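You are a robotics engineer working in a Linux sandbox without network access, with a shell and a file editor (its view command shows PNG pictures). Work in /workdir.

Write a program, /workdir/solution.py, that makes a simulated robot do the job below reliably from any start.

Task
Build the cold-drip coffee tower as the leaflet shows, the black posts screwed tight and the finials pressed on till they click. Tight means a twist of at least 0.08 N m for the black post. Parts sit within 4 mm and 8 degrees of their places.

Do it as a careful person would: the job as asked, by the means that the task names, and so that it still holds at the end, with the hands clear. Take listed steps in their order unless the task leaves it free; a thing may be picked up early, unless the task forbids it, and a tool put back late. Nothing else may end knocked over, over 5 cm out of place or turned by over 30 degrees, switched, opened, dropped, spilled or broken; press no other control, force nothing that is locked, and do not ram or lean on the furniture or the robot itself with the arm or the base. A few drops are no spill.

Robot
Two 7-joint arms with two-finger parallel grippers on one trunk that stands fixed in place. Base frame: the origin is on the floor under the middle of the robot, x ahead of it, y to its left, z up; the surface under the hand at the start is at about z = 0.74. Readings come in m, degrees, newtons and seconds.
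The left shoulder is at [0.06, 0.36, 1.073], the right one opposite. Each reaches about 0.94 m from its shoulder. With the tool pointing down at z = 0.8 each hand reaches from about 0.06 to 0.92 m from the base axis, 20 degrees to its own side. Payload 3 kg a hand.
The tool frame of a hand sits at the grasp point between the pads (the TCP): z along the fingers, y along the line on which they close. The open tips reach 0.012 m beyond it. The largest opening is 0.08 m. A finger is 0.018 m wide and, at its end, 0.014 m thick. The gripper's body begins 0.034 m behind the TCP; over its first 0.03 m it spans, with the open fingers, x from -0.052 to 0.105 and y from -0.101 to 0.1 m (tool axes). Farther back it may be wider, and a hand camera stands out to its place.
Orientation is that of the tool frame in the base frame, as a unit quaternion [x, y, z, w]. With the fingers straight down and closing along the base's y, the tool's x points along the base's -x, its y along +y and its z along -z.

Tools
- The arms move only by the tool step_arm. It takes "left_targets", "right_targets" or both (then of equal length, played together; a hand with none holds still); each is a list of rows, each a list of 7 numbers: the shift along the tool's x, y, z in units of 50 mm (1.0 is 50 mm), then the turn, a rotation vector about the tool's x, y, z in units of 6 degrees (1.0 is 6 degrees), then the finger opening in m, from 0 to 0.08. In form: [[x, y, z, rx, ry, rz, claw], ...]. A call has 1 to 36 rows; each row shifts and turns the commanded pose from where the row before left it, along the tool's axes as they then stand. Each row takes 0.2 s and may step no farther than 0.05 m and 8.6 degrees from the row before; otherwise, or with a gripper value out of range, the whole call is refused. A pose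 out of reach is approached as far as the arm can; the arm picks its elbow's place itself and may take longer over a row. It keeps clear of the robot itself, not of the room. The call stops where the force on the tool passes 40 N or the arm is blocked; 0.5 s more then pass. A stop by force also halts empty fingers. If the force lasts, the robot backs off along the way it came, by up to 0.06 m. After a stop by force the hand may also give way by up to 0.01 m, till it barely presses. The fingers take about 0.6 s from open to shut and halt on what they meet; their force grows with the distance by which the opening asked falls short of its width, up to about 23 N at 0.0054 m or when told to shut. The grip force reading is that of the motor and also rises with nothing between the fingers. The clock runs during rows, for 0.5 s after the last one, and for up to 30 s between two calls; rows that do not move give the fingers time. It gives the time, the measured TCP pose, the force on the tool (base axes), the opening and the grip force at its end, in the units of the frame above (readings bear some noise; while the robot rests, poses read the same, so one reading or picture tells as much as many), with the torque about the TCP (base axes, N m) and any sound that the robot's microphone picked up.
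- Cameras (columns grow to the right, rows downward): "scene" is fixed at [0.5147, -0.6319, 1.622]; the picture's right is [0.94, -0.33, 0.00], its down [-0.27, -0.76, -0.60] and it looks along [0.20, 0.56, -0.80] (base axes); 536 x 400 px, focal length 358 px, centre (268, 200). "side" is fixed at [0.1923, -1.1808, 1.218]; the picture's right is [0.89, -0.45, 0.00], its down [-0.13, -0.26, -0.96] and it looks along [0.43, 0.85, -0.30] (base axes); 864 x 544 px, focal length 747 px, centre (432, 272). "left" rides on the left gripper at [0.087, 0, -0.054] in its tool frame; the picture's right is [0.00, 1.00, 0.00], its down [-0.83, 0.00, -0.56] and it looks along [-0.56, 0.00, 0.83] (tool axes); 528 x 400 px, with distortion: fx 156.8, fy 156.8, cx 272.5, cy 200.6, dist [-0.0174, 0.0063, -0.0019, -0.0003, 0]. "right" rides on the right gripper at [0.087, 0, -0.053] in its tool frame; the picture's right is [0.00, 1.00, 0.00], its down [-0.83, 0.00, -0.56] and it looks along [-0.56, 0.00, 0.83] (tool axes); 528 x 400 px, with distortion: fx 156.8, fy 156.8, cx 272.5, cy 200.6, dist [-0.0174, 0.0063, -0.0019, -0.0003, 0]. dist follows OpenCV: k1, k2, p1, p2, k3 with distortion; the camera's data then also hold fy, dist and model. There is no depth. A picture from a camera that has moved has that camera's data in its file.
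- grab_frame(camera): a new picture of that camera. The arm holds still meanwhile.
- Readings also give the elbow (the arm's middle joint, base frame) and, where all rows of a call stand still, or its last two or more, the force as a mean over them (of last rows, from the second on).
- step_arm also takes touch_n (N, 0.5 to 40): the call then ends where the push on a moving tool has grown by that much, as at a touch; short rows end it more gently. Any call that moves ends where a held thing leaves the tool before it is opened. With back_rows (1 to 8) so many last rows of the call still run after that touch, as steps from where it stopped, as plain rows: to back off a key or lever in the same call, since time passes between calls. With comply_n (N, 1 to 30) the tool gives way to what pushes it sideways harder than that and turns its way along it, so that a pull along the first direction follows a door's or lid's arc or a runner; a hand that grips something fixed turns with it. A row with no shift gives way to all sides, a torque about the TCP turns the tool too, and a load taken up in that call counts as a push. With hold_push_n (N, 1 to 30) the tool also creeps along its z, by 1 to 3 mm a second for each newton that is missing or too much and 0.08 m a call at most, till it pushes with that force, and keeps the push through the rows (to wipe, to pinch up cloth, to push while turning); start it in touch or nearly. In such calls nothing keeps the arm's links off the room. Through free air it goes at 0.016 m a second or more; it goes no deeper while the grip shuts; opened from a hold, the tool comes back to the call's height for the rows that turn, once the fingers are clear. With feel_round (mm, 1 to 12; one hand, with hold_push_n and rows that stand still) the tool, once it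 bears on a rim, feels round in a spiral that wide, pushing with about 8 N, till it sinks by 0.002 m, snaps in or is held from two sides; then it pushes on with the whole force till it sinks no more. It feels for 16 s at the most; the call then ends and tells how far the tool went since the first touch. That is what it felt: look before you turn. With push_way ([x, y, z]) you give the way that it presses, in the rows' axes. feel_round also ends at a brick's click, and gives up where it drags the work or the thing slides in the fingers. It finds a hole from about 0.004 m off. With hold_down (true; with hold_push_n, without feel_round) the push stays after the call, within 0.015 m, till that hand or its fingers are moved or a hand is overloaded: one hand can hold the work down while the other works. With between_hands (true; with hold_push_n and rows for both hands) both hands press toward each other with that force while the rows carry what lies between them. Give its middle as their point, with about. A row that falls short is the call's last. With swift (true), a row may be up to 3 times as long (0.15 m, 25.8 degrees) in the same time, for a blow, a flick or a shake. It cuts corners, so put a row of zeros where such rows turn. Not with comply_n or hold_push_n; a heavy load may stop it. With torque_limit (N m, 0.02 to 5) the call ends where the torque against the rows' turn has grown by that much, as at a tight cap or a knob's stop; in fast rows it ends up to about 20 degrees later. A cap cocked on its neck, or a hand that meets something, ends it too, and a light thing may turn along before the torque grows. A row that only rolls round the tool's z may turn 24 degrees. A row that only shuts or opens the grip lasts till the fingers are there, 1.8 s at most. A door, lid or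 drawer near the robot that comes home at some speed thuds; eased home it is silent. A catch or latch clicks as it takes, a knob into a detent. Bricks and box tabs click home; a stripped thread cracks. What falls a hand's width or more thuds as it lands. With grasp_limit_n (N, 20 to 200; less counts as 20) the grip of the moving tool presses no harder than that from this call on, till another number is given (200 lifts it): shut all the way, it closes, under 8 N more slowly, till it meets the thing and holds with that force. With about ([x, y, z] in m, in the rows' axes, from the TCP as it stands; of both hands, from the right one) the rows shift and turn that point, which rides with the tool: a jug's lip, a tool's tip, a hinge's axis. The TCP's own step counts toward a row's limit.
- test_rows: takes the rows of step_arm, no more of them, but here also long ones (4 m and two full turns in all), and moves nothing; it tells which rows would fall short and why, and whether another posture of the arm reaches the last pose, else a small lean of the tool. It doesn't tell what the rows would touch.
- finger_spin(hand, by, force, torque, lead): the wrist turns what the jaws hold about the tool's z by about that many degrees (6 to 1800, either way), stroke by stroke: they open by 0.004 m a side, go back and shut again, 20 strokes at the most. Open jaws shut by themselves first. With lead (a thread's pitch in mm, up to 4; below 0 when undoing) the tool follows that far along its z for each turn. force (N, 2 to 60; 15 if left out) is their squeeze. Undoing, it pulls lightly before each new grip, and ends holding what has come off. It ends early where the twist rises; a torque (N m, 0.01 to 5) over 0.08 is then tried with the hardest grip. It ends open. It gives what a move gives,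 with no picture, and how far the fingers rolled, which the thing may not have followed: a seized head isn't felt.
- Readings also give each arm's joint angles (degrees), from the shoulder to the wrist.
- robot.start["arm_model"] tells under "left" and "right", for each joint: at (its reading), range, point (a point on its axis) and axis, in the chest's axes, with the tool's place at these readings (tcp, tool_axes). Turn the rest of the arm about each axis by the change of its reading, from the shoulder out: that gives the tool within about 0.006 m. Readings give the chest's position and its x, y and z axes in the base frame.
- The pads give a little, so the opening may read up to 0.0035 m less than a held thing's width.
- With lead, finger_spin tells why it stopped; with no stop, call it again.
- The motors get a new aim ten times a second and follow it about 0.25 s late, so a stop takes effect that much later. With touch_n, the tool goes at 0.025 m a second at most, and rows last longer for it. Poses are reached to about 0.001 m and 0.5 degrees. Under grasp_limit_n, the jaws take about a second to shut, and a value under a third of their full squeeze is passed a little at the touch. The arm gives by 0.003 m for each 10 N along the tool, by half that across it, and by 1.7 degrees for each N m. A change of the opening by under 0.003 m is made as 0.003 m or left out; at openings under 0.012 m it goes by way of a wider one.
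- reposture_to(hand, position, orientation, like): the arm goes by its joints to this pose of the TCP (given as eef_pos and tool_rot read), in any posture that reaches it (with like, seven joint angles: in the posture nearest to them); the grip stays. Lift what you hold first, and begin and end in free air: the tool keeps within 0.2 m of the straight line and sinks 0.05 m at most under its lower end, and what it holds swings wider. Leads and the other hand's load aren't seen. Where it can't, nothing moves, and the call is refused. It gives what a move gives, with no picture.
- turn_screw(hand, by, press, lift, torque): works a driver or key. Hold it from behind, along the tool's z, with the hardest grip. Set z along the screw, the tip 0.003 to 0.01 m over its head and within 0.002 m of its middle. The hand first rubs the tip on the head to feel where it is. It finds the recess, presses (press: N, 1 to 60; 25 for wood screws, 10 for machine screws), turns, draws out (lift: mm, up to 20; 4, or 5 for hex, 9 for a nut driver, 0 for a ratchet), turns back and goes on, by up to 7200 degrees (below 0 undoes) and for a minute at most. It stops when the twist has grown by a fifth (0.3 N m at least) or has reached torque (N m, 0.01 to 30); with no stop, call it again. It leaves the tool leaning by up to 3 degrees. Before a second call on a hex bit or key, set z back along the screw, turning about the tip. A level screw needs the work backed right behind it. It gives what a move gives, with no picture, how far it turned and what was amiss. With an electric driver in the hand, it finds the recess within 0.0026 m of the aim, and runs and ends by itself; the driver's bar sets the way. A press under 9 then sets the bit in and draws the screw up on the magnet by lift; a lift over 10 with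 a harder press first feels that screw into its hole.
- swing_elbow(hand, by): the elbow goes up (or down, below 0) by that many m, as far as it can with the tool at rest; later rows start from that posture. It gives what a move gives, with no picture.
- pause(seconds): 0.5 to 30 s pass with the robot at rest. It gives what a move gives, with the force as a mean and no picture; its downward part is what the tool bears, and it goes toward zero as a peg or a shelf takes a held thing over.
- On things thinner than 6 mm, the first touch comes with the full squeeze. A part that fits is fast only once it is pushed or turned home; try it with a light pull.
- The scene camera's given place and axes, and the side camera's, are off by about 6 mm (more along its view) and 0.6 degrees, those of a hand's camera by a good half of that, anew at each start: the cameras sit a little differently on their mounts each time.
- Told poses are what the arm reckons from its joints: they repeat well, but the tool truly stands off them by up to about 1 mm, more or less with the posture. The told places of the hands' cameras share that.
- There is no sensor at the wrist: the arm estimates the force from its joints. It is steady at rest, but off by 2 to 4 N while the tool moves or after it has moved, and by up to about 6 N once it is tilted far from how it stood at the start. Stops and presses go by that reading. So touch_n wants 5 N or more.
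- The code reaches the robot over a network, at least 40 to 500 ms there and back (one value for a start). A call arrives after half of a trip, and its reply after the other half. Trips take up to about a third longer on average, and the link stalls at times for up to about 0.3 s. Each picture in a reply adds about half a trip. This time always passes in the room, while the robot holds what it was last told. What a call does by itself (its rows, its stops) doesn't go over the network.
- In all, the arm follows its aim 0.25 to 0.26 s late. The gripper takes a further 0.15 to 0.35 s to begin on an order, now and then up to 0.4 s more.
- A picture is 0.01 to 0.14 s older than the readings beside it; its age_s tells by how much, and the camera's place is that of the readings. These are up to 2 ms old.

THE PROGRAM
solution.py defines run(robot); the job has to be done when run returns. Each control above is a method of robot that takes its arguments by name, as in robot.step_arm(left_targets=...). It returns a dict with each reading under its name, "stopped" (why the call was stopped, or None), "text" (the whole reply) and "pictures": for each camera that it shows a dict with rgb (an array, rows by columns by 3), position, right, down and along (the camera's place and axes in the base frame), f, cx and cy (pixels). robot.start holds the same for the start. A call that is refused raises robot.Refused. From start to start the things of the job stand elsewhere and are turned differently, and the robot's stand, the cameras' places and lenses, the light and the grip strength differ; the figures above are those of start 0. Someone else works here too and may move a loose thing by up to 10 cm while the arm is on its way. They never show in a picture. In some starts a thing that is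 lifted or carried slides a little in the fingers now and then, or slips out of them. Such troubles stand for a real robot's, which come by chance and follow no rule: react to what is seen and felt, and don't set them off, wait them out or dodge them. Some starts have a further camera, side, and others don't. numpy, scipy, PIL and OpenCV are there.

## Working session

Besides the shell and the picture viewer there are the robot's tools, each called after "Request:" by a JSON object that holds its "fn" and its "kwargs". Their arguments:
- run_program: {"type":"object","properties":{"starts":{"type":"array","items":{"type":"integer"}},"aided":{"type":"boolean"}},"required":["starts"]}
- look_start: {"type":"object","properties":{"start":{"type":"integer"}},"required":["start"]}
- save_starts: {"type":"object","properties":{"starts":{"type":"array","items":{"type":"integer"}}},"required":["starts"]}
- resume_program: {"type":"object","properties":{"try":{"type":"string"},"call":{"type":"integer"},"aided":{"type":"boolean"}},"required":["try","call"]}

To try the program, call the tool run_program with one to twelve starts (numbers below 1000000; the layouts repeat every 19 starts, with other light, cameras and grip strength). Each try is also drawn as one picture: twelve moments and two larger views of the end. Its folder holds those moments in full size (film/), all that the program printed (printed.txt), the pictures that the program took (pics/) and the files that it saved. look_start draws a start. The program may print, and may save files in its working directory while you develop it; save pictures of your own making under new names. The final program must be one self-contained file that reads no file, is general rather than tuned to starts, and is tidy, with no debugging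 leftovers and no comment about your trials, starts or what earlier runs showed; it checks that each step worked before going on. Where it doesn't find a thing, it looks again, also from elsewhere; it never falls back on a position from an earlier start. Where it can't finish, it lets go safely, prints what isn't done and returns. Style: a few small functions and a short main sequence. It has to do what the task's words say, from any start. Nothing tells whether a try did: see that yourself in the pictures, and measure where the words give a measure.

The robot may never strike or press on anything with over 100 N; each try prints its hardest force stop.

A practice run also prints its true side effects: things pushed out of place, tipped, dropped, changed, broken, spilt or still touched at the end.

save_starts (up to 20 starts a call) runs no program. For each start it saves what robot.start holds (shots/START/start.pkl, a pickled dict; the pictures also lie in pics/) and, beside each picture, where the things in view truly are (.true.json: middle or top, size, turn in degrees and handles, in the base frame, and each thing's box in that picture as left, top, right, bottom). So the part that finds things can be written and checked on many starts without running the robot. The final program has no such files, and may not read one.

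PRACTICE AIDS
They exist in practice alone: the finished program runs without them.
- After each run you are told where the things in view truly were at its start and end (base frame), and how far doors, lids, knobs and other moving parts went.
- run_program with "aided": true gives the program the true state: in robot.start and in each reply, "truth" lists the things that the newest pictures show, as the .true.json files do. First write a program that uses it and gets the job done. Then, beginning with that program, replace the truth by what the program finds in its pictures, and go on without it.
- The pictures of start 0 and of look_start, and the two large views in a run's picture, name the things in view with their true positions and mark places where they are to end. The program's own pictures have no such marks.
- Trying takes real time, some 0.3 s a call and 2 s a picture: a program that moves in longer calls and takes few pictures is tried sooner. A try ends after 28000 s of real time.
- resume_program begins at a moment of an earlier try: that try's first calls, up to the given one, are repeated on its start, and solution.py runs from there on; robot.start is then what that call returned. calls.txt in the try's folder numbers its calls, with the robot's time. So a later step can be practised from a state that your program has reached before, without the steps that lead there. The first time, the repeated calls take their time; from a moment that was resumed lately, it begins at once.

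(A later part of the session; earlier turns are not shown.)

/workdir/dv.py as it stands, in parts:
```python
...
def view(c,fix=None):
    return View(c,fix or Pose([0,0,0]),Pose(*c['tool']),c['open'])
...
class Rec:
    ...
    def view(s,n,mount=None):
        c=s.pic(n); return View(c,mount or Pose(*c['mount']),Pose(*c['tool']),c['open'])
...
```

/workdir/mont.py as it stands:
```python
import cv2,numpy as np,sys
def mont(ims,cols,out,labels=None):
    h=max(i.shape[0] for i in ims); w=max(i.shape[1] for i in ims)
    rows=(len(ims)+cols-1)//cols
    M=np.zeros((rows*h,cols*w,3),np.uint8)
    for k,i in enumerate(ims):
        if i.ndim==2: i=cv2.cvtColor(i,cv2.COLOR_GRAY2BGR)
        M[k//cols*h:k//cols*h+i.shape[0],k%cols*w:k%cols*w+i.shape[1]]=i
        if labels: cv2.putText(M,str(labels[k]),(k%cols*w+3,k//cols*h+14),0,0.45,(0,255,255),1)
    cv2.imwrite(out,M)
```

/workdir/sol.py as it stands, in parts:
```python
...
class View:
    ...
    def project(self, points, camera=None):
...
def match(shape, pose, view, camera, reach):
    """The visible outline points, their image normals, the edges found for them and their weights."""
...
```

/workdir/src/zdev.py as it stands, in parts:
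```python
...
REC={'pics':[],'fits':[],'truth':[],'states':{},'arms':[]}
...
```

Request:
{"fn": "run_program", "kwargs": {"starts": [100,101,102,103,104,105,106,107,108,109], "aided": true}}

```text
start 100: the program ran to its end; ended at 413 s after 196 calls; force stops 0; side effects: dt flask was dropped, not set down; dt low0 was dropped, not set down; dt cup was dropped, not set down; dt high0 was dropped, not set down; dt low1 was dropped, not set down; dt needle was dropped, not set down; picture: runs/012_start100/film.png
truly, at the start (base frame, m): tower base middle [0.681, -0.071, 0.756], turned -91.0 degrees; three-armed shelf middle [0.467, 0.164, 0.745], turned 75.0 degrees; three-armed shelf middle [0.751, 0.109, 0.745], turned -95.0 degrees; brass post middle [0.635, 0.232, 0.805], turned -63.0 degrees; brass post middle [0.688, 0.259, 0.805], turned -63.0 degrees; brass post middle [0.742, 0.286, 0.805], turned -63.0 degrees; small carafe middle [0.787, -0.247, 0.784], turned 6.0 degrees; grounds cup middle [0.484, -0.5, 0.77], turned -88.0 degrees; ceramic filter middle [0.502, -0.013, 0.765], turned -50.0 degrees; sprinkler plate middle [0.542, -0.201, 0.747], turned 86.0 degrees; water flask middle [0.713, -0.614, 0.788], turned -175.0 degrees; flask lid middle [0.894, -0.42, 0.748], turned -16.0 degrees; drip needle middle [0.675, -0.355, 0.813], turned -106.0 degrees; black post middle [0.611, 0.278, 0.816], turned -63.0 degrees; brass finial middle [0.441, -0.206, 0.75], turned -102.0 degrees; black post middle [0.665, 0.305, 0.816], turned -63.0 degrees
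truly, at the end (base frame, m): tower base middle [0.681, -0.071, 0.756], turned -91.0 degrees; three-armed shelf middle [0.467, 0.164, 0.745], turned 75.0 degrees; three-armed shelf middle [0.752, 0.11, 0.745], turned -94.0 degrees; brass post middle [0.63, 0.019, 0.753], turned -88.0 degrees; brass post middle [0.687, 0.259, 0.805], turned -66.0 degrees; brass post middle [0.741, 0.286, 0.805], turned -63.0 degrees; small carafe middle [0.771, -0.155, 0.777], turned -9.0 degrees; grounds cup middle [0.457, -0.656, 0.77], turned 67.0 degrees; ceramic filter middle [0.53, -0.03, 0.753], turned -124.0 degrees; sprinkler plate middle [0.52, -0.278, 0.747], turned 83.0 degrees; water flask middle [0.633, -0.55, 0.788], turned 176.0 degrees; flask lid middle [0.894, -0.42, 0.748], turned -16.0 degrees; drip needle middle [0.74, -0.141, 0.747], turned 141.0 degrees; black post middle [0.638, 0.081, 0.748], turned -154.0 degrees; brass finial middle [0.474, -0.188, 0.75], turned -102.0 degrees; black post middle [0.715, 0.085, 0.758], turned -153.0 degrees

start 101: the program ran to its end; ended at 360 s after 194 calls; force stops 0; side effects: dt low1 on the floor; dt low1 was dropped, not set down; dt high0 was dropped, not set down; dt low0 was dropped, not set down; dt needle was dropped, not set down; dt flask was dropped, not set down; picture: runs/012_start101/film.png
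truly, at the start (base frame, m): tower base middle [0.786, -0.08, 0.756], turned -92.0 degrees; three-armed shelf middle [0.638, 0.122, 0.745], turned 89.0 degrees; three-armed shelf middle [0.824, 0.108, 0.745], turned -101.0 degrees; brass post middle [0.633, 0.234, 0.805], turned -76.0 degrees; brass post middle [0.692, 0.248, 0.805], turned -76.0 degrees; brass post middle [0.75, 0.263, 0.805], turned -76.0 degrees; small carafe middle [0.889, -0.294, 0.784], turned -150.0 degrees; grounds cup middle [0.568, -0.416, 0.77], turned -67.0 degrees; ceramic filter middle [0.644, -0.22, 0.765], turned 0.0 degrees; sprinkler plate middle [0.582, -0.085, 0.747], turned 49.0 degrees; water flask middle [0.808, -0.421, 0.788], turned 5.0 degrees; flask lid middle [0.694, -0.576, 0.748], turned 57.0 degrees; drip needle middle [0.652, -0.34, 0.813], turned -80.0 degrees; black post middle [0.621, 0.284, 0.816], turned -76.0 degrees; brass finial middle [0.696, -0.213, 0.75], turned 138.0 degrees; black post middle [0.679, 0.299, 0.816], turned -76.0 degrees
truly, at the end (base frame, m): tower base middle [0.786, -0.08, 0.756], turned -92.0 degrees; three-armed shelf middle [0.638, 0.122, 0.745], turned 89.0 degrees; three-armed shelf middle [0.824, 0.108, 0.745], turned -101.0 degrees; brass post middle [0.657, 0.292, 0.76], turned -22.0 degrees; brass post middle [0.735, 0.194, 0.748], turned -93.0 degrees; brass post middle [0.749, 0.262, 0.805], turned -76.0 degrees; small carafe middle [0.889, -0.294, 0.784], turned -150.0 degrees; grounds cup middle [0.559, -0.415, 0.77], turned -72.0 degrees; ceramic filter middle [0.577, -0.22, 0.753], turned -169.0 degrees; sprinkler plate middle [0.594, -0.103, 0.747], turned 49.0 degrees; water flask middle [0.806, -0.325, 0.788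], turned 5.0 degrees; flask lid middle [0.692, -0.583, 0.748], turned 56.0 degrees; drip needle middle [0.677, -0.349, 0.747], turned -75.0 degrees; black post middle [0.678, 0.161, 0.814], turned -77.0 degrees; brass finial middle [0.698, -0.148, 0.75], turned 162.0 degrees; black post middle [0.524, 0.542, 0.008], turned 92.0 degrees

start 102: the program ran to its end; ended at 425 s after 179 calls; force stops 2, the hardest at 40 N; side effects: dt low1 was dropped, not set down; dt carafe was dropped, not set down; dt cup was dropped, not set down; dt low0 was dropped, not set down; dt flask was dropped, not set down; dt high0 was dropped, not set down; picture: runs/012_start102/film.png
truly, at the start (base frame, m): tower base middle [0.689, -0.051, 0.756], turned -89.0 degrees; three-armed shelf middle [0.506, 0.157, 0.745], turned -78.0 degrees; three-armed shelf middle [0.662, 0.196, 0.745], turned -96.0 degrees; brass post middle [0.664, 0.315, 0.805], turned -66.0 degrees; brass post middle [0.719, 0.34, 0.805], turned -66.0 degrees; brass post middle [0.774, 0.364, 0.805], turned -66.0 degrees; small carafe middle [0.675, -0.211, 0.784], turned -160.0 degrees; grounds cup middle [0.514, -0.484, 0.77], turned 128.0 degrees; ceramic filter middle [0.475, -0.035, 0.765], turned 149.0 degrees; sprinkler plate middle [0.877, -0.332, 0.747], turned 103.0 degrees; water flask middle [0.746, -0.502, 0.788], turned 61.0 degrees; flask lid middle [0.507, -0.175, 0.748], turned 91.0 degrees; drip needle middle [0.659, -0.313, 0.813], turned -94.0 degrees; black post middle [0.643, 0.363, 0.816], turned -66.0 degrees; brass finial middle [0.6, -0.31, 0.75], turned -23.0 degrees; black post middle [0.698, 0.387, 0.816], turned -66.0 degrees
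truly, at the end (base frame, m): tower base middle [0.689, -0.051, 0.756], turned -89.0 degrees; three-armed shelf middle [0.506, 0.157, 0.745], turned -78.0 degrees; three-armed shelf middle [0.662, 0.196, 0.745], turned -96.0 degrees; brass post middle [0.667, 0.421, 0.755], turned -180.0 degrees; brass post middle [0.728, 0.34, 0.805], turned -65.0 degrees; brass post middle [0.774, 0.364, 0.805], turned -66.0 degrees; small carafe middle [0.49, -0.412, 0.778], turned -105.0 degrees; grounds cup middle [0.724, -0.429, 0.769], turned 173.0 degrees; ceramic filter middle [0.44, -0.114, 0.753], turned 148.0 degrees; sprinkler plate middle [0.877, -0.332, 0.747], turned 103.0 degrees; water flask middle [0.604, -0.489, 0.776], turned 85.0 degrees; flask lid middle [0.535, -0.137, 0.748], turned 92.0 degrees; drip needle middle [0.777, -0.382, 0.747], turned 121.0 degrees; black post middle [0.707, 0.329, 0.76], turned -122.0 degrees; brass finial middle [0.6, -0.31, 0.75], turned -23.0 degrees; black post middle [0.635, 0.531, 0.748], turned -43.0 degrees

start 103: the program ran to its end; ended at 408 s after 209 calls; force stops 0; side effects: dt low0 was dropped, not set down; dt flask was dropped, not set down; dt low1 was dropped, not set down; dt needle was dropped, not set down; dt high1 was dropped, not set down; dt high0 was dropped, not set down; picture: runs/012_start103/film.png
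truly, at the start (base frame, m): tower base middle [0.68, -0.048, 0.756], turned -86.0 degrees; three-armed shelf middle [0.57, 0.176, 0.745], turned -84.0 degrees; three-armed shelf middle [0.757, 0.165, 0.745], turned -100.0 degrees; brass post middle [0.705, 0.332, 0.805], turned -107.0 degrees; brass post middle [0.763, 0.315, 0.805], turned -107.0 degrees; brass post middle [0.82, 0.297, 0.805], turned -107.0 degrees; small carafe middle [0.747, -0.206, 0.784], turned 8.0 degrees; grounds cup middle [0.799, -0.462, 0.77], turned 30.0 degrees; ceramic filter middle [0.675, -0.433, 0.765], turned -119.0 degrees; sprinkler plate middle [0.775, -0.339, 0.747], turned -52.0 degrees; water flask middle [0.587, -0.532, 0.788], turned -72.0 degrees; flask lid middle [0.563, -0.33, 0.748], turned -96.0 degrees; drip needle middle [0.663, -0.207, 0.813], turned -95.0 degrees; black post middle [0.72, 0.382, 0.816], turned -107.0 degrees; brass finial middle [0.542, -0.026, 0.75], turned -138.0 degrees; black post middle [0.777, 0.364, 0.816], turned -107.0 degrees
truly, at the end (base frame, m): tower base middle [0.68, -0.048, 0.756], turned -86.0 degrees; three-armed shelf middle [0.569, 0.176, 0.745], turned -84.0 degrees; three-armed shelf middle [0.756, 0.164, 0.745], turned -98.0 degrees; brass post middle [0.712, 0.256, 0.748], turned -127.0 degrees; brass post middle [0.832, 0.378, 0.758], turned -32.0 degrees; brass post middle [0.819, 0.298, 0.805], turned -107.0 degrees; small carafe middle [0.757, -0.226, 0.784], turned -16.0 degrees; grounds cup middle [0.825, -0.381, 0.77], turned -65.0 degrees; ceramic filter middle [0.679, -0.391, 0.765], turned -45.0 degrees; sprinkler plate middle [0.775, -0.339, 0.747], turned -52.0 degrees; water flask middle [0.495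, -0.58, 0.788], turned -72.0 degrees; flask lid middle [0.624, -0.176, 0.75], turned -116.0 degrees; drip needle middle [0.595, -0.148, 0.747], turned -88.0 degrees; black post middle [0.629, 0.198, 0.756], turned -79.0 degrees; brass finial middle [0.542, -0.024, 0.75], turned -138.0 degrees; black post middle [0.732, 0.355, 0.76], turned -92.0 degrees

start 104: the program ran to its end; ended at 435 s after 224 calls; force stops 0; side effects: dt low0 was dropped, not set down; dt low1 was dropped, not set down; dt high1 was dropped, not set down; dt flask was dropped, not set down; dt high0 was dropped, not set down; dt cup was dropped, not set down; picture: runs/012_start104/film.png
truly, at the start (base frame, m): tower base middle [0.63, -0.099, 0.756], turned -95.0 degrees; three-armed shelf middle [0.483, 0.106, 0.745], turned -123.0 degrees; three-armed shelf middle [0.689, 0.148, 0.745], turned -164.0 degrees; brass post middle [0.585, 0.274, 0.805], turned -70.0 degrees; brass post middle [0.642, 0.294, 0.805], turned -70.0 degrees; brass post middle [0.698, 0.315, 0.805], turned -70.0 degrees; small carafe middle [0.718, -0.262, 0.784], turned -169.0 degrees; grounds cup middle [0.618, -0.485, 0.77], turned 171.0 degrees; ceramic filter middle [0.773, -0.143, 0.765], turned -68.0 degrees; sprinkler plate middle [0.467, -0.066, 0.747], turned 31.0 degrees; water flask middle [0.502, -0.592, 0.788], turned 26.0 degrees; flask lid middle [0.815, -0.359, 0.748], turned 81.0 degrees; drip needle middle [0.523, -0.35, 0.813], turned -103.0 degrees; black post middle [0.567, 0.323, 0.816], turned -70.0 degrees; brass finial middle [0.636, -0.236, 0.75], turned -72.0 degrees; black post middle [0.624, 0.343, 0.816], turned -70.0 degrees
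truly, at the end (base frame, m): tower base middle [0.63, -0.099, 0.756], turned -95.0 degrees; three-armed shelf middle [0.483, 0.106, 0.745], turned -123.0 degrees; three-armed shelf middle [0.69, 0.147, 0.745], turned -163.0 degrees; brass post middle [0.726, 0.143, 0.756], turned -103.0 degrees; brass post middle [0.615, 0.196, 0.748], turned 111.0 degrees; brass post middle [0.698, 0.315, 0.805], turned -70.0 degrees; small carafe middle [0.657, -0.204, 0.781], turned -143.0 degrees; grounds cup middle [0.62, -0.486, 0.77], turned 171.0 degrees; ceramic filter middle [0.809, -0.154, 0.765], turned -68.0 degrees; sprinkler plate middle [0.479, -0.075, 0.747], turned 124.0 degrees; water flask middle [0.479, -0.472, 0.776], turned 11.0 degrees; flask lid middle [0.831, -0.376, 0.748], turned 81.0 degrees; drip needle middle [0.501, -0.316, 0.747], turned 157.0 degrees; black post middle [0.418, 0.265, 0.748], turned 41.0 degrees; brass finial middle [0.635, -0.237, 0.75], turned -73.0 degrees; black post middle [0.587, 0.315, 0.76], turned -38.0 degrees

start 105: the program ran to its end; ended at 320 s after 167 calls; force stops 0; side effects: dt high0 was dropped, not set down; dt low0 was dropped, not set down; dt carafe was dropped, not set down; dt flask was dropped, not set down; dt low1 was dropped, not set down; dt high1 was dropped, not set down; picture: runs/012_start105/film.png
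truly, at the start (base frame, m): tower base middle [0.75, -0.046, 0.756], turned -85.0 degrees; three-armed shelf middle [0.654, 0.177, 0.745], turned 111.0 degrees; three-armed shelf middle [0.833, 0.164, 0.745], turned -15.0 degrees; brass post middle [0.669, 0.312, 0.805], turned -58.0 degrees; brass post middle [0.72, 0.344, 0.805], turned -58.0 degrees; brass post middle [0.77, 0.377, 0.805], turned -58.0 degrees; small carafe middle [0.589, -0.099, 0.784], turned 112.0 degrees; grounds cup middle [0.906, -0.374, 0.77], turned -132.0 degrees; ceramic filter middle [0.891, -0.033, 0.765], turned 138.0 degrees; sprinkler plate middle [0.859, -0.254, 0.747], turned -120.0 degrees; water flask middle [0.748, -0.546, 0.788], turned 168.0 degrees; flask lid middle [0.644, -0.306, 0.748], turned 180.0 degrees; drip needle middle [0.637, -0.199, 0.813], turned -109.0 degrees; black post middle [0.641, 0.356, 0.816], turned -58.0 degrees; brass finial middle [0.682, -0.43, 0.75], turned 86.0 degrees; black post middle [0.692, 0.388, 0.816], turned -58.0 degrees
truly, at the end (base frame, m): tower base middle [0.75, -0.046, 0.756], turned -85.0 degrees; three-armed shelf middle [0.654, 0.177, 0.745], turned 111.0 degrees; three-armed shelf middle [0.833, 0.164, 0.745], turned -15.0 degrees; brass post middle [0.627, 0.36, 0.76], turned -154.0 degrees; brass post middle [0.707, 0.413, 0.76], turned 10.0 degrees; brass post middle [0.77, 0.377, 0.805], turned -58.0 degrees; small carafe middle [0.589, -0.098, 0.784], turned 112.0 degrees; grounds cup middle [0.906, -0.374, 0.77], turned -132.0 degrees; ceramic filter middle [0.891, -0.033, 0.765], turned 138.0 degrees; sprinkler plate middle [0.859, -0.254, 0.747], turned -120.0 degrees; water flask middle [0.765, -0.676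, 0.774], turned -171.0 degrees; flask lid middle [0.677, -0.267, 0.748], turned -174.0 degrees; drip needle middle [0.636, -0.199, 0.813], turned -104.0 degrees; black post middle [0.567, 0.317, 0.752], turned -63.0 degrees; brass finial middle [0.68, -0.43, 0.75], turned 86.0 degrees; black post middle [0.704, 0.283, 0.804], turned -55.0 degrees

start 106: the program ran to its end; ended at 357 s after 165 calls; force stops 0; side effects: dt low0 was dropped, not set down; dt needle was dropped, not set down; dt low1 was dropped, not set down; dt cup was dropped, not set down; picture: runs/012_start106/film.png
truly, at the start (base frame, m): tower base middle [0.775, -0.199, 0.756], turned 152.0 degrees; three-armed shelf middle [0.575, 0.075, 0.745], turned -100.0 degrees; three-armed shelf middle [0.787, 0.069, 0.745], turned -124.0 degrees; brass post middle [0.662, 0.205, 0.805], turned -78.0 degrees; brass post middle [0.721, 0.218, 0.805], turned -78.0 degrees; brass post middle [0.78, 0.23, 0.805], turned -78.0 degrees; small carafe middle [0.909, -0.42, 0.784], turned -157.0 degrees; grounds cup middle [0.59, -0.16, 0.77], turned -98.0 degrees; ceramic filter middle [0.618, -0.275, 0.765], turned -97.0 degrees; sprinkler plate middle [0.542, -0.297, 0.747], turned 3.0 degrees; water flask middle [0.888, -0.593, 0.788], turned 122.0 degrees; flask lid middle [0.556, -0.455, 0.748], turned 32.0 degrees; drip needle middle [0.794, -0.398, 0.813], turned -109.0 degrees; black post middle [0.652, 0.256, 0.816], turned -78.0 degrees; brass finial middle [0.616, -0.067, 0.75], turned -98.0 degrees; black post middle [0.71, 0.268, 0.816], turned -78.0 degrees
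truly, at the end (base frame, m): tower base middle [0.775, -0.199, 0.756], turned 152.0 degrees; three-armed shelf middle [0.575, 0.075, 0.745], turned -100.0 degrees; three-armed shelf middle [0.787, 0.069, 0.745], turned -124.0 degrees; brass post middle [0.662, 0.205, 0.805], turned -78.0 degrees; brass post middle [0.721, 0.218, 0.805], turned -78.0 degrees; brass post middle [0.78, 0.23, 0.805], turned -78.0 degrees; small carafe middle [0.909, -0.42, 0.784], turned -157.0 degrees; grounds cup middle [0.585, -0.062, 0.773], turned -114.0 degrees; ceramic filter middle [0.626, -0.236, 0.765], turned -80.0 degrees; sprinkler plate middle [0.548, -0.295, 0.747], turned -102.0 degrees; water flask middle [0.888, -0.593, 0.788], turned 122.0 degrees; flask lid middle [0.558, -0.455, 0.748], turned 30.0 degrees; drip needle middle [0.68, -0.286, 0.747], turned 28.0 degrees; black post middle [0.651, 0.256, 0.816], turned -76.0 degrees; brass finial middle [0.591, 0.035, 0.75], turned 100.0 degrees; black post middle [0.8, 0.258, 0.76], turned -99.0 degrees

start 107: the program ran to its end; ended at 485 s after 229 calls; force stops 0; side effects: dt carafe was dropped, not set down; dt cup was dropped, not set down; dt high0 was dropped, not set down; dt needle was dropped, not set down; dt high1 was dropped, not set down; dt low1 was dropped, not set down; picture: runs/012_start107/film.png
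truly, at the start (base frame, m): tower base middle [0.667, 0.052, 0.756], turned -84.0 degrees; three-armed shelf middle [0.457, 0.243, 0.745], turned 70.0 degrees; three-armed shelf middle [0.686, 0.246, 0.745], turned -72.0 degrees; brass post middle [0.49, 0.399, 0.805], turned -73.0 degrees; brass post middle [0.547, 0.416, 0.805], turned -73.0 degrees; brass post middle [0.605, 0.433, 0.805], turned -73.0 degrees; small carafe middle [0.733, -0.116, 0.784], turned -41.0 degrees; grounds cup middle [0.704, -0.242, 0.77], turned -178.0 degrees; ceramic filter middle [0.61, -0.29, 0.765], turned 142.0 degrees; sprinkler plate middle [0.434, -0.15, 0.747], turned 80.0 degrees; water flask middle [0.579, -0.379, 0.788], turned -6.0 degrees; flask lid middle [0.519, -0.136, 0.748], turned 2.0 degrees; drip needle middle [0.602, -0.142, 0.813], turned -87.0 degrees; black post middle [0.475, 0.448, 0.816], turned -73.0 degrees; brass finial middle [0.492, -0.282, 0.75], turned -112.0 degrees; black post middle [0.532, 0.466, 0.816], turned -73.0 degrees
truly, at the end (base frame, m): tower base middle [0.667, 0.052, 0.756], turned -84.0 degrees; three-armed shelf middle [0.457, 0.243, 0.745], turned 70.0 degrees; three-armed shelf middle [0.688, 0.245, 0.745], turned -73.0 degrees; brass post middle [0.475, 0.342, 0.753], turned 133.0 degrees; brass post middle [0.594, 0.239, 0.748], turned -10.0 degrees; brass post middle [0.605, 0.433, 0.805], turned -73.0 degrees; small carafe middle [0.699, 0.004, 0.806], turned -36.0 degrees; grounds cup middle [0.651, -0.089, 0.769], turned -112.0 degrees; ceramic filter middle [0.623, -0.214, 0.765], turned 143.0 degrees; sprinkler plate middle [0.508, -0.133, 0.747], turned 106.0 degrees; water flask middle [0.638, -0.302,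 0.776], turned -37.0 degrees; flask lid middle [0.565, -0.058, 0.748], turned -1.0 degrees; drip needle middle [0.598, -0.075, 0.747], turned -50.0 degrees; black post middle [0.531, 0.318, 0.748], turned 26.0 degrees; brass finial middle [0.492, -0.282, 0.75], turned -112.0 degrees; black post middle [0.568, 0.355, 0.804], turned -73.0 degrees

start 108: the program ran to its end; ended at 395 s after 199 calls; force stops 0; side effects: dt low0 on the floor; dt cup was dropped, not set down; dt low0 was dropped, not set down; dt high1 was dropped, not set down; dt low1 was dropped, not set down; dt carafe was dropped, not set down; picture: runs/012_start108/film.png
truly, at the start (base frame, m): tower base middle [0.68, 0.002, 0.756], turned -100.0 degrees; three-armed shelf middle [0.442, 0.109, 0.745], turned 74.0 degrees; three-armed shelf middle [0.739, 0.223, 0.745], turned 131.0 degrees; brass post middle [0.516, 0.407, 0.805], turned -108.0 degrees; brass post middle [0.573, 0.388, 0.805], turned -108.0 degrees; brass post middle [0.63, 0.369, 0.805], turned -108.0 degrees; small carafe middle [0.67, -0.17, 0.784], turned -101.0 degrees; grounds cup middle [0.5, -0.412, 0.77], turned -77.0 degrees; ceramic filter middle [0.509, -0.073, 0.765], turned -44.0 degrees; sprinkler plate middle [0.81, -0.315, 0.747], turned -179.0 degrees; water flask middle [0.518, -0.299, 0.788], turned 163.0 degrees; flask lid middle [0.715, -0.359, 0.748], turned 86.0 degrees; drip needle middle [0.519, -0.183, 0.813], turned -71.0 degrees; black post middle [0.533, 0.456, 0.816], turned -108.0 degrees; brass finial middle [0.604, 0.169, 0.75], turned 20.0 degrees; black post middle [0.59, 0.437, 0.816], turned -108.0 degrees
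truly, at the end (base frame, m): tower base middle [0.68, 0.002, 0.756], turned -100.0 degrees; three-armed shelf middle [0.442, 0.109, 0.745], turned 74.0 degrees; three-armed shelf middle [0.739, 0.223, 0.745], turned 131.0 degrees; brass post middle [0.517, 0.398, 0.805], turned -108.0 degrees; brass post middle [0.524, 0.432, 0.76], turned -133.0 degrees; brass post middle [0.63, 0.369, 0.805], turned -108.0 degrees; small carafe middle [0.744, -0.117, 0.778], turned -74.0 degrees; grounds cup middle [0.628, -0.347, 0.769], turned -85.0 degrees; ceramic filter middle [0.723, -0.023, 0.773], turned -146.0 degrees; sprinkler plate middle [0.789, -0.346, 0.747], turned 171.0 degrees; water flask middle [0.587, -0.198, 0.775], turned 152.0 degrees; flask lid middle [0.692, -0.366, 0.748], turned 79.0 degrees; drip needle middle [0.503, -0.116, 0.813], turned -92.0 degrees; black post middle [0.296, 0.406, 0.008], turned -65.0 degrees; brass finial middle [0.604, 0.17, 0.75], turned 19.0 degrees; black post middle [0.619, 0.465, 0.757], turned -25.0 degrees

start 109: the program ran to its end; ended at 400 s after 206 calls; force stops 0; side effects: dt tip0 on the floor; dt needle was dropped, not set down; dt flask was dropped, not set down; dt low0 was dropped, not set down; dt high1 was dropped, not set down; dt low1 was dropped, not set down; picture: runs/012_start109/film.png
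truly, at the start (base frame, m): tower base middle [0.656, -0.09, 0.756], turned 102.0 degrees; three-armed shelf middle [0.431, 0.003, 0.745], turned -161.0 degrees; three-armed shelf middle [0.639, 0.116, 0.745], turned -14.0 degrees; brass post middle [0.621, 0.304, 0.805], turned -102.0 degrees; brass post middle [0.68, 0.291, 0.805], turned -102.0 degrees; brass post middle [0.738, 0.279, 0.805], turned -102.0 degrees; small carafe middle [0.433, -0.329, 0.784], turned -7.0 degrees; grounds cup middle [0.716, -0.278, 0.77], turned -76.0 degrees; ceramic filter middle [0.663, -0.484, 0.765], turned 178.0 degrees; sprinkler plate middle [0.435, -0.178, 0.747], turned 75.0 degrees; water flask middle [0.771, -0.484, 0.788], turned 65.0 degrees; flask lid middle [0.548, -0.459, 0.748], turned 163.0 degrees; drip needle middle [0.597, -0.366, 0.813], turned -87.0 degrees; black post middle [0.632, 0.355, 0.816], turned -102.0 degrees; brass finial middle [0.538, -0.289, 0.75], turned 52.0 degrees; black post middle [0.691, 0.342, 0.816], turned -102.0 degrees
truly, at the end (base frame, m): tower base middle [0.656, -0.09, 0.756], turned 102.0 degrees; three-armed shelf middle [0.431, 0.003, 0.745], turned -161.0 degrees; three-armed shelf middle [0.639, 0.116, 0.745], turned -14.0 degrees; brass post middle [0.572, 0.273, 0.754], turned -53.0 degrees; brass post middle [0.74, 0.124, 0.748], turned -98.0 degrees; brass post middle [0.738, 0.279, 0.805], turned -102.0 degrees; small carafe middle [0.5, -0.384, 0.778], turned 50.0 degrees; grounds cup middle [0.958, -0.44, 0.769], turned 171.0 degrees; ceramic filter middle [0.57, -0.439, 0.753], turned 57.0 degrees; sprinkler plate middle [0.436, -0.175, 0.747], turned 54.0 degrees; water flask middle [0.714, -0.474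, 0.788], turned 65.0 degrees; flask lid middle [0.543, -0.463, 0.748], turned 163.0 degrees; drip needle middle [0.599, -0.363, 0.813], turned -80.0 degrees; black post middle [0.565, 0.386, 0.753], turned -115.0 degrees; brass finial middle [0.405, -0.315, 0.01], turned 92.0 degrees; black post middle [0.681, 0.19, 0.804], turned -102.0 degrees
```

```bash
cd /workdir
grep -h 'DROP\|trouble\|Error' runs/012_start*/log.txt | sed 's/DROP //; s/pics.*//' | sort | awk '{printf "%s\n",$0}' | cut -c1-90
```

```text
black post h 132 side 0 moved 91 tilt 90 z [0.75, 0.77] thud 
black post h 138 side 0 moved 40 tilt 102 z [0.733, 0.781] thud 
black post h 154 side 0 moved 72 tilt 90 z [0.75, 0.769] thud 
black post h 154 side 0 moved 78 tilt 97 z [0.735, 0.771] thud 
black post h 156 side 0 moved 288 tilt 90 z [-0.001, 0.017] thudthud, thud 
black post h 158 side 0 moved 157 tilt 90 z [0.737, 0.759] thud 
black post h 160 side 1 moved 106 tilt 0 z [0.74, 0.868] thud 
black post h 160 side 1 moved 117 tilt 0 z [0.74, 0.868] thud 
black post h 160 side 1 moved 136 tilt 0 z [0.75, 0.878] thud 
black post h 161 side 1 moved 203 tilt 90 z [0.737, 0.759] thud, thud 
black post h 164 side 0 moved 48 tilt 90 z [0.749, 0.771] thud 
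black post h 173 side 0 moved 48 tilt 90 z [0.751, 0.769] thud 
black post h 178 side 1 moved 226 tilt 90 z [0.748, 0.767] thud 
black post h 183 side 0 moved 160 tilt 90 z [0.74, 0.756] thud 
black post h 185 side 1 moved 205 tilt 82 z [0.737, 0.776] thud 
black post h 199 side 0 moved 74 tilt 97 z [0.735, 0.771] thud 
black post h 212 side 1 moved 142 tilt 90 z [0.738, 0.758] thud 
black post h 226 side 1 moved 152 tilt 0 z [0.74, 0.868] thud 
black post h 231 side 0 None thud 
black post h 236 side 0 moved 242 tilt 90 z [-0.003, 0.019] thudthud 
brass post h 105 side 0 moved 58 tilt 101 z [0.734, 0.775] thud 
brass post h 108 side 0 moved 66 tilt 90 z [0.75, 0.769] thud 
brass post h 135 side 0 moved 59 tilt 99 z [0.735, 0.771] thud 
brass post h 138 side 0 moved 106 tilt 102 z [0.733, 0.777] thud 
brass post h 150 side 0 moved 64 tilt 90 z [0.749, 0.771] thud 
brass post h 160 side 1 moved 177 tilt 90 z [0.739, 0.758] thud 
brass post h 160 side 1 moved 213 tilt 99 z [0.735, 0.77] thud 
brass post h 176 side 1 moved 183 tilt 90 z [0.738, 0.759] thud 
brass post h 184 side 0 moved 64 tilt 90 z [0.75, 0.77] thud 
brass post h 188 side 1 moved 192 tilt 104 z [0.734, 0.778] thud 
brass post h 200 side 0 moved 102 tilt 90 z [0.738, 0.758] thud 
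brass post h 217 side 0 moved 70 tilt 90 z [0.749, 0.771] thud 
brass post h 219 side 0 moved 76 tilt 90 z [0.738, 0.758] thud 
brass post h 232 side 0 moved 93 tilt 105 z [0.734, 0.781] thud 
brass post h 76 side 0 None  
brass post h 79 side 0 moved 69 tilt 90 z [0.737, 0.759]  
carafe h 100 side 0 moved 84 tilt 85 z [0.724, 0.838] thud 
carafe h 111 side 0 moved 87 tilt 90 z [0.726, 0.831] thud 
carafe h 115 side 0 moved 93 tilt 92 z [0.722, 0.832] thud 
carafe h 181 side 0 moved 273 tilt 90 z [0.725, 0.832] thud 
carafe h 190 side 0 None thud 
carafe h 200 side 1 moved 125 tilt 5 z [0.758, 0.853] thud 
carafe h 228 side 0 moved 91 tilt 90 z [0.727, 0.829] thud 
carafe h 77 side 0 moved 22 tilt 0 z [0.74, 0.828]  
cup h 118 side 0 moved 98 tilt 69 z [0.731, 0.815] thud 
cup h 119 side 0 moved 123 tilt 90 z [0.732, 0.807] thud 
cup h 160 side 1 moved 146 tilt 90 z [0.728, 0.81] thud 
cup h 160 side 1 moved 162 tilt 90 z [0.734, 0.804] thud 
cup h 177 side 0 moved 219 tilt 90 z [0.728, 0.81] thud 
cup h 183 side 0 moved 158 tilt 180 z [0.74, 0.8] thud 
cup h 215 side 0 moved 85 tilt 180 z [0.74, 0.8] thud 
cup h 233 side 0 None thud 
filter h 117 side 0 moved 67 tilt 108 z [0.725, 0.782] thud 
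filter h 160 side 1 moved 220 tilt 108 z [0.74, 0.806] thud 
filter h 160 side 1 moved 33 tilt 108 z [0.719, 0.788] thud 
filter h 160 side 1 moved 40 tilt 0 z [0.74, 0.789] thud 
filter h 160 side 1 moved 42 tilt 0 z [0.74, 0.789]  
filter h 172 side 0 moved 86 tilt 108 z [0.719, 0.788] thud 
filter h 179 side 1 moved 103 tilt 108 z [0.722, 0.785] thud 
filter h 200 side 1 moved 38 tilt 0 z [0.74, 0.789] thud 
filter h 229 side 1 moved 77 tilt 0 z [0.74, 0.789] thud 
finial h 102 side 0 moved 65 tilt 85 z [0.736, 0.764] thud 
finial h 142 side 0 None thud 
finial h 158 side 0 None thud 
finial h 158 side 0 None thud 
finial h 184 side 0 None thud 
finial h 205 side 1 moved 38 tilt 0 z [0.74, 0.761] thud 
finial h 223 side 0 moved 136 tilt 0 z [0.0, 0.021] thud, thudthud 
finial h 225 side 1 moved 105 tilt 0 z [0.74, 0.761] thud, thud 
finial h 66 side 0 None  
flask h 130 side 0 moved 131 tilt 93 z [0.728, 0.821] thud 
flask h 136 side 0 moved 122 tilt 90 z [0.732, 0.82] thud 
flask h 160 side 1 moved 102 tilt 0 z [0.74, 0.836] thud 
flask h 160 side 1 moved 96 tilt 0 z [0.74, 0.836] thud 
flask h 188 side 0 moved 97 tilt 90 z [0.726, 0.826] thud 
flask h 199 side 0 moved 122 tilt 90 z [0.731, 0.819]  
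flask h 213 side 0 moved 58 tilt 0 z [0.74, 0.836] thud 
flask h 221 side 0 moved 143 tilt 90 z [0.727, 0.825] thud 
flask h 234 side 0 moved 104 tilt 50 z [0.721, 0.856] thud 
lid h 124 side 0 None thud 
lid h 154 side 0 moved 23 tilt 0 z [0.74, 0.756] thud 
lid h 160 side 1 moved 7 tilt 0 z [0.74, 0.756] thud 
lid h 172 side 1 moved 166 tilt 7 z [0.738, 0.763] thud 
lid h 180 side 1 moved 91 tilt 0 z [0.74, 0.756]  
lid h 193 side 1 moved 48 tilt 0 z [0.74, 0.756] thud 
lid h 83 side 0 moved 51 tilt 0 z [0.74, 0.756]  
lid h 84 side 0 moved 24 tilt 0 z [0.74, 0.756]  
needle h 138 side 0 None thud 
needle h 148 side 0 moved 28 tilt 87 z [0.734, 0.76] thud 
needle h 160 side 1 moved 160 tilt 87 z [0.731, 0.762] thud, thud 
needle h 181 side 0 moved 27 tilt 87 z [0.731, 0.762] thud, thud 
needle h 184 side 1 moved 67 tilt 87 z [0.731, 0.762] thud 
needle h 195 side 0 None  
needle h 199 side 1 moved 184 tilt 87 z [0.731, 0.762] thud 
needle h 63 side 0 moved 40 tilt 87 z [0.734, 0.759]  
needle h 87 side 0 moved 137 tilt 87 z [0.734, 0.759] thud 
sprinkler h 109 side 0 moved 22 tilt 0 z [0.74, 0.755] thud 
sprinkler h 160 side 1 moved 15 tilt 180 z [0.74, 0.755] thud 
sprinkler h 173 side 1 moved 81 tilt 156 z [0.736, 0.781]  
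sprinkler h 188 side 0 moved 6 tilt 180 z [0.74, 0.755] thud 
sprinkler h 191 side 0 None thud 
sprinkler h 66 side 0 moved 37 tilt 0 z [0.74, 0.755]  
trouble the left arm was stopped: stopped in row 19 (left hand): the force on the tool pas
trouble the right arm does not get to [ 0.5 -0.5  0.8]
```

```bash
cd /workdir && python - <<'E'
import re,glob,collections,numpy as np
np.set_printoptions(precision=2,suppress=True,linewidth=170)
D=collections.defaultdict(list)
for f in glob.glob('runs/010_start*/log.txt')+glob.glob('runs/009*/log.txt'):
    for l in open(f):
        m=re.match(r'#\d+ \d+s (take|held|tower) (.*) pic (\d+) sup ([\d.]+) moved \[(.*?)\] \[(.*?)\]',l)
        if m: D[m[1],m[2]].append([float(m[4]),*map(float,m[5].split()),*map(float,m[6].split())])
for k in sorted(D):
    a=np.array(D[k]); print(k,len(a),'sup min/med %.2f %.2f'%(a[:,0].min(),np.median(a[:,0])),'med',np.median(a[:,1:],0),'p90',np.percentile(np.abs(a[:,1:]),90,axis=0))
E
grep -v '^   #' runs/010_start57/log.txt | sed -n '21,75p' | cut -c1-170
```

```text
('held', 'black post') 30 sup min/med 0.63 0.92 med [-0.1   0.    0.   -0.05 -0.15  0.  ] p90 [1.11 1.03 0.31 0.5  0.31 0.  ]
('held', 'brass post') 12 sup min/med 0.65 0.87 med [-0.5  0.   0.   0.  -0.1  0. ] p90 [1.66 0.98 0.19 0.29 0.29 0.  ]
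('held', 'carafe') 12 sup min/med 0.62 0.66 med [-0.5   0.2   0.7   0.    0.15  0.  ] p90 [2.28 1.7  0.89 0.   0.39 0.  ]
('held', 'cup') 8 sup min/med 0.82 0.87 med [ 0.05 -0.8   0.4   0.   -0.8   0.  ] p90 [1.64 1.79 0.73 0.   1.26 0.  ]
('held', 'filter') 9 sup min/med 0.50 0.73 med [ 0.4 -1.1  0.   0.  -0.1  0. ] p90 [1.88 1.72 0.3  0.   0.48 0.  ]
('held', 'finial') 9 sup min/med 0.55 0.65 med [ 0.2 -0.7  0.1  0.   0.   0. ] p90 [3.52 1.88 0.82 0.   0.02 0.  ]
('held', 'flask') 2 sup min/med 0.66 0.71 med [ 0.05  0.15  0.75  0.   -0.2   0.  ] p90 [0.79 0.87 0.95 0.   0.36 0.  ]
('held', 'lid') 2 sup min/med 0.94 0.95 med [ 0.85  0.25  0.6   0.   -0.35  0.  ] p90 [2.13 1.45 0.84 0.   0.55 0.  ]
('held', 'needle') 2 sup min/med 0.70 0.74 med [-1.05 -0.15 -0.3  -0.25  0.85  0.  ] p90 [2.29 1.17 0.64 0.29 1.13 0.  ]
('held', 'shelf') 12 sup min/med 0.69 0.73 med [ 0.3  -0.5  -0.3   0.15 -0.15 -0.2 ] p90 [0.97 1.56 0.68 0.2  0.39 1.93]
('held', 'sprinkler') 8 sup min/med 0.34 0.69 med [-0.9  -0.6   0.85  0.   -0.2   0.  ] p90 [1.99 1.73 0.99 0.1  0.5  0.  ]
('take', 'base') 10 sup min/med 0.54 0.71 med [-0.25  0.25  0.    0.    0.   -0.05] p90 [2.25 1.62 0.   0.   0.   0.9 ]
('take', 'black post') 32 sup min/med 0.21 0.79 med [0.25 0.35 0.   0.   0.   0.  ] p90 [2.35 1.28 0.   0.   0.   0.  ]
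('take', 'brass post') 15 sup min/med 0.37 0.79 med [0.2 0.1 0.  0.  0.  0. ] p90 [3.54 3.66 0.   0.   0.   0.  ]
('take', 'carafe') 15 sup min/med 0.05 0.69 med [ 0.1 -0.3  0.   0.   0.   0. ] p90 [1.02 1.36 0.   0.   0.   0.  ]
('take', 'cup') 9 sup min/med 0.05 0.81 med [ 0.2 -0.3  0.   0.   0.   0. ] p90 [1.48 1.84 0.   0.   0.   0.  ]
('take', 'filter') 9 sup min/med 0.54 0.63 med [-0.1  0.2  0.   0.   0.   0. ] p90 [1.64 1.54 0.   0.   0.   0.  ]
('take', 'finial') 10 sup min/med 0.68 0.87 med [0.65 0.2  0.   0.   0.   0.  ] p90 [2.75 1.76 0.   0.   0.   0.  ]
('take', 'flask') 2 sup min/med 0.82 0.82 med [-0.1   0.45  0.    0.    0.    0.  ] p90 [1.18 0.73 0.   0.   0.   0.  ]
('take', 'lid') 2 sup min/med 0.85 0.88 med [ 0.4 -0.9  0.   0.   0.   0. ] p90 [1.32 1.06 0.   0.   0.   0.  ]
('take', 'needle') 2 sup min/med 0.55 0.63 med [-2.2   1.05  0.    0.    0.    0.  ] p90 [4.66 1.99 0.   0.   0.   0.  ]
('take', 'shelf') 13 sup min/med 0.68 0.77 med [0.1 0.  0.  0.  0.  0. ] p90 [1.74 2.26 0.   0.   0.   0.28]
('take', 'sprinkler') 8 sup min/med 0.47 0.70 med [ 0.75 -0.2   0.    0.    0.    0.  ] p90 [2.44 0.86 0.   0.   0.   0.  ]
('tower', 'base') 177 sup min/med 0.46 0.72 med [ 0.  -0.1  0.   0.   0.   0. ] p90 [2.04 2.14 0.   0.   0.   0.6 ]
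===== #44 73s slide base cost 0.01 right take [711.   16.6 775. ] yaw 75 put [671.   86.6 775. ] yaw 75 pitch 0
#47 93s take base pic 20 sup 0.69 moved [-0.6 -0.6  0. ] [ 0.  0. -0.] err [0.5 2.5 0. ] tilt 0 yaw -0.7
#51 101s slid base f [ 4.3 -3.  -0.1] open 5.7 height 0.0
#58 110s after base pic 22 sup 0.77 moved [ 0.3 -0.8  0.5] [ 0.2 -0.1  0.1] err [0.3 2.6 0. ] tilt 0 yaw -0.8
===== #58 110s plan black post cost 0.33 left take [811.8 337.4 852. ] yaw -70 put [770.2  33.1 860. ] yaw -67 pitch 0
#62 121s take black post pic 23 sup 0.75 moved [-0.1  0.2  0. ] [0. 0. 0.] 
#68 131s held black post pic 24 sup 0.93 moved [-0.4 -0.   0.4] [ 0.  -0.1  0. ] 
#68 131s tower base pic 24 sup 0.61 moved [-0.1 -4.9  0. ] [ 0.   0.  -0.2] err [ 0.4 -2.4  0. ] tilt 0 yaw -1.0
#70 134s down black post f [0.2 1.1 0.7] open 15.2 height 4.3
#76 242s tower base pic 25 sup 0.73 moved [1.3 0.2 0. ] [ 0.   0.  -0.7] err [ 0.7 -2.1  0. ] tilt 0 yaw -0.7
===== #76 242s plan black post cost 0.25 left take [759.2 365.6 852. ] yaw -70 put [673.5  79.  860. ] yaw -68 pitch 0
#78 245s take black post pic 26 sup 0.77 moved [-0.3  0.6  0. ] [0. 0. 0.] err [ 0.8 -1.8  0. ] tilt 0
#84 256s held black post pic 27 sup 0.88 moved [-0.   0.6  0.1] [-0.1 -0.2 -0. ] err [ 0.7 -2.4  0.6] tilt 0
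#84 256s tower base pic 27 sup 0.77 moved [ 0.6 -0.2  0. ] [0.  0.  0.1] err [ 1.3 -2.3  0. ] tilt 0 yaw -0.6
#86 259s down black post f [-1.5  0.1  1.4] open 15.2 height 4.1
#92 360s tower base pic 28 sup 0.84 moved [-1.8  2.6  0. ] [0.  0.  0.1] err [ 0.3 -1.7  0. ] tilt 0 yaw -0.5
===== #92 360s plan black post cost 0.23 left take [706.3 394.2 852. ] yaw 90 put [676.8 -29.5 860. ] yaw -117 pitch 0
#95 369s take black post pic 29 sup 0.66 moved [0.  0.3 0. ] [0. 0. 0.] err [ 1.3 -2.5  0. ] tilt 0
#102 384s held black post pic 30 sup 0.95 moved [1.5 0.8 0.6] [ 0.4 -0.5 -0. ] err [-0.3 -2.7  0.4] tilt 0
#102 384s tower base pic 30 sup 0.69 moved [ 0.3 -0.6  0. ] [ 0.  0. -0.] err [ 0.7 -2.3  0. ] tilt 0 yaw -0.5
#104 387s down black post f [0.  1.1 1.2] open 15.0 height 4.4
#110 497s tower base pic 31 sup 0.83 moved [-2.1 -1.2  0. ] [ 0.   0.  -1.8] err [ 0.7 -2.6  0. ] tilt 0 yaw -0.3
===== #110 497s plan carafe cost 0.83 right take [580.1 -50.9 830. ] yaw 40 put [704.7  25.4 850. ] yaw 121 pitch 0
#113 505s take carafe pic 32 sup 0.61 moved [ 0.4 -1.3  0. ] [0. 0. 0.] err [1.5 2.8 0. ] tilt 0
#119 515s held carafe pic 33 sup 0.66 moved [-1.8 -1.7  0.9] [-0. -0. -0.] err [1.5 3.  1.6] tilt 0
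#119 515s tower base pic 33 sup 0.72 moved [0.7 4.8 0. ] [ 0.   0.  -0.7] err [1.3 2.3 0. ] tilt 0 yaw -1.0
#121 518s down carafe f [ 0.6 -0.9  1.9] open 47.6 height 1.2
#125 521s tower base pic 34 sup 0.62 moved [ 0.1 -0.1  0. ] [0.  0.  0.2] err [1.5 2.2 0. ] tilt 0 yaw -0.8
===== #125 521s plan shelf cost 0.82 left take [807.9 177.7 753.5] yaw 12 put [721.6  58.3 877.5] yaw -30 pitch 0
#129 531s take shelf pic 35 sup 0.73 moved [0.1 0.  0. ] [ 0.  0. -0.] err [ 0.6 -2.   0. ] tilt 0 yaw 0.3
#135 539s held shelf pic 36 sup 0.73 moved [ 1.  -0.3 -0.3] [-0.  -0.3  0.1] err [ 1.1 -2.6  0.4] tilt 0 yaw 0.2
#135 539s tower base pic 36 sup 0.80 moved [-0.6 -4.7  0. ] [0.  0.  0.4] err [ 0.9 -2.5  0. ] tilt 0 yaw -0.4
#137 544s down shelf f [ 0.1 -0.6  1.8] open 15.6 height -0.3
#141 547s tower base pic 37 sup 0.75 moved [-0.2  0.   0. ] [ 0.  0. -0.] err [ 0.7 -2.5  0. ] tilt 0 yaw -0.4
===== #141 547s plan cup cost 1.06 right take [ 854.7 -188.2  792. ] yaw -180 put [704.7  25.5 912. ] yaw 91 pitch 7
#144 558s take cup pic 38 sup 0.74 moved [1.1 1.  0. ] [0. 0. 0.] err [0.9 2.8 0. ] tilt 0
#150 568s held cup pic 39 sup 0.89 moved [ 2.2 -1.2  0.8] [-0.  -0.7 -0. ] err [0.7 2.5 0.5] tilt 0
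#150 568s tower base pic 39 sup 0.70 moved [0.3 4.3 0. ] [0.  0.  0.3] err [1.  1.9 0. ] tilt 0 yaw -0.1
#152 572s down cup f [ 0.5 -0.5  0.5] open 57.5 height 1.3
#156 575s tower base pic 40 sup 0.71 moved [0.1 0.3 0. ] [ 0.   0.  -0.2] err [1.  2.2 0. ] tilt 0 yaw -0.3
===== #156 575s plan filter cost 0.01 right take [ 690.9 -195.2  791. ] yaw 60 put [705.   30.2 914. ] yaw 81 pitch 0
#158 578s take filter pic 41 sup 0.74 moved [2.2 0.2 0. ] [0. 0. 0.] err [2.1 3.  0. ] tilt 0
#164 587s held filter pic 42 sup 0.78 moved [ 0.4 -1.1  0. ] [-0.  -0.1 -0. ] err [1.5 3.4 0.2] tilt 0
#164 587s tower base pic 42 sup 0.70 moved [-0.1  0.   0. ] [ 0.   0.  -0.1] err [0.9 2.2 0. ] tilt 0 yaw -0.4
#166 594s down filter f [ 0.3 -0.5  1.7] open 12.0 height 0.2
#170 598s tower base pic 43 sup 0.61 moved [ 0.3 -0.   0. ] [ 0.   0.  -0.1] err [1.2 2.2 0. ] tilt 0 yaw -0.4
===== #170 598s plan sprinkler cost 0.01 right take [ 533.9 -213.7  759. ] yaw 60 put [705.2  30.2 933. ] yaw 81 pitch 0
#172 602s take sprinkler pic 44 sup 0.72 moved [ 2.2 -0.8  0. ] [0. 0. 0.] err [1.1 2.5 0. ] tilt 0
#178 611s held sprinkler pic 45 sup 0.76 moved [-1.5 -1.7  1.2] [ 0.  -0.1 -0. ] err [1.2 1.7 1.1] tilt 0
#178 611s tower base pic 45 sup 0.62 moved [-0.  -0.1  0. ] [0.  0.  0.3] err [1.1 2.1 0. ] tilt 0 yaw -0.1
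#180 614s down sprinkler f [-0.5 -0.8  0.1] open 55.4 height 1.2
#184 618s tower base pic 46 sup 0.66 moved [0.2 0.3 0. ] [ 0.   0.  -0.2] err [1.3 2.5 0. ] tilt 0 yaw -0.3
===== #184 618s plan brass post cost 0.23 left take [681.5 348.2 832. ] yaw -30 put [769.3  31.2 954. ] yaw -69 pitch 0
#188 626s take brass post pic 47 sup 0.76 moved [-0.   0.6  0. ] [0. 0. 0.] err [ 0.5 -2.2  0. ] tilt 0
#196 638s held brass post pic 48 sup 0.94 moved [-0.  -0.4  0. ] [ 0.2 -0.1 -0. ] err [ 0.1 -1.7  0.4] tilt 0
```

```bash
cd /workdir && cat > t11.py <<'E'
from dv import *
import glob,sys
def drops(kinds=None):
    for f in sorted(glob.glob('runs/012_start*')):
        r=Rec(f[5:])
        for d in r.R['drops']:
            if d['truth'] and d['truth']['centre'][2]>.7 and (not kinds or d['kind'] in kinds): yield f[-3:],r,d
if __name__=='__main__':
    ims=[];L=[]
    for s,r,d in drops(sys.argv[1].split(',')):
        t=d['truth']
        if t['tilt']<30: continue
        n=d['pics'][1]-1-len(ims)%2; v=r.view(n); c=v.project(np.array(t['centre'])); half=157*.085/np.linalg.norm(v.camera.p-t['centre'])*(.4 if d['kind'] in('finial',) else 1); z=130/half
        M=np.array([[z,0,130-z*c[0]],[0,z,130-z*c[1]]])
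        ims.append(cv2.warpAffine(np.clip(np.clip(v.rgb[...,::-1],0,9)**0.8*200,0,255).astype(np.uint8),M,(260,260),flags=cv2.INTER_CUBIC)); L.append('%s %s t%d'%(s,d['kind'],t['tilt']))
    mont(ims[:24],6,'pics/a.png',L[:24])
E
python t11.py carafe,cup,flask,finial,sprinkler
```

```text
(no output)
```

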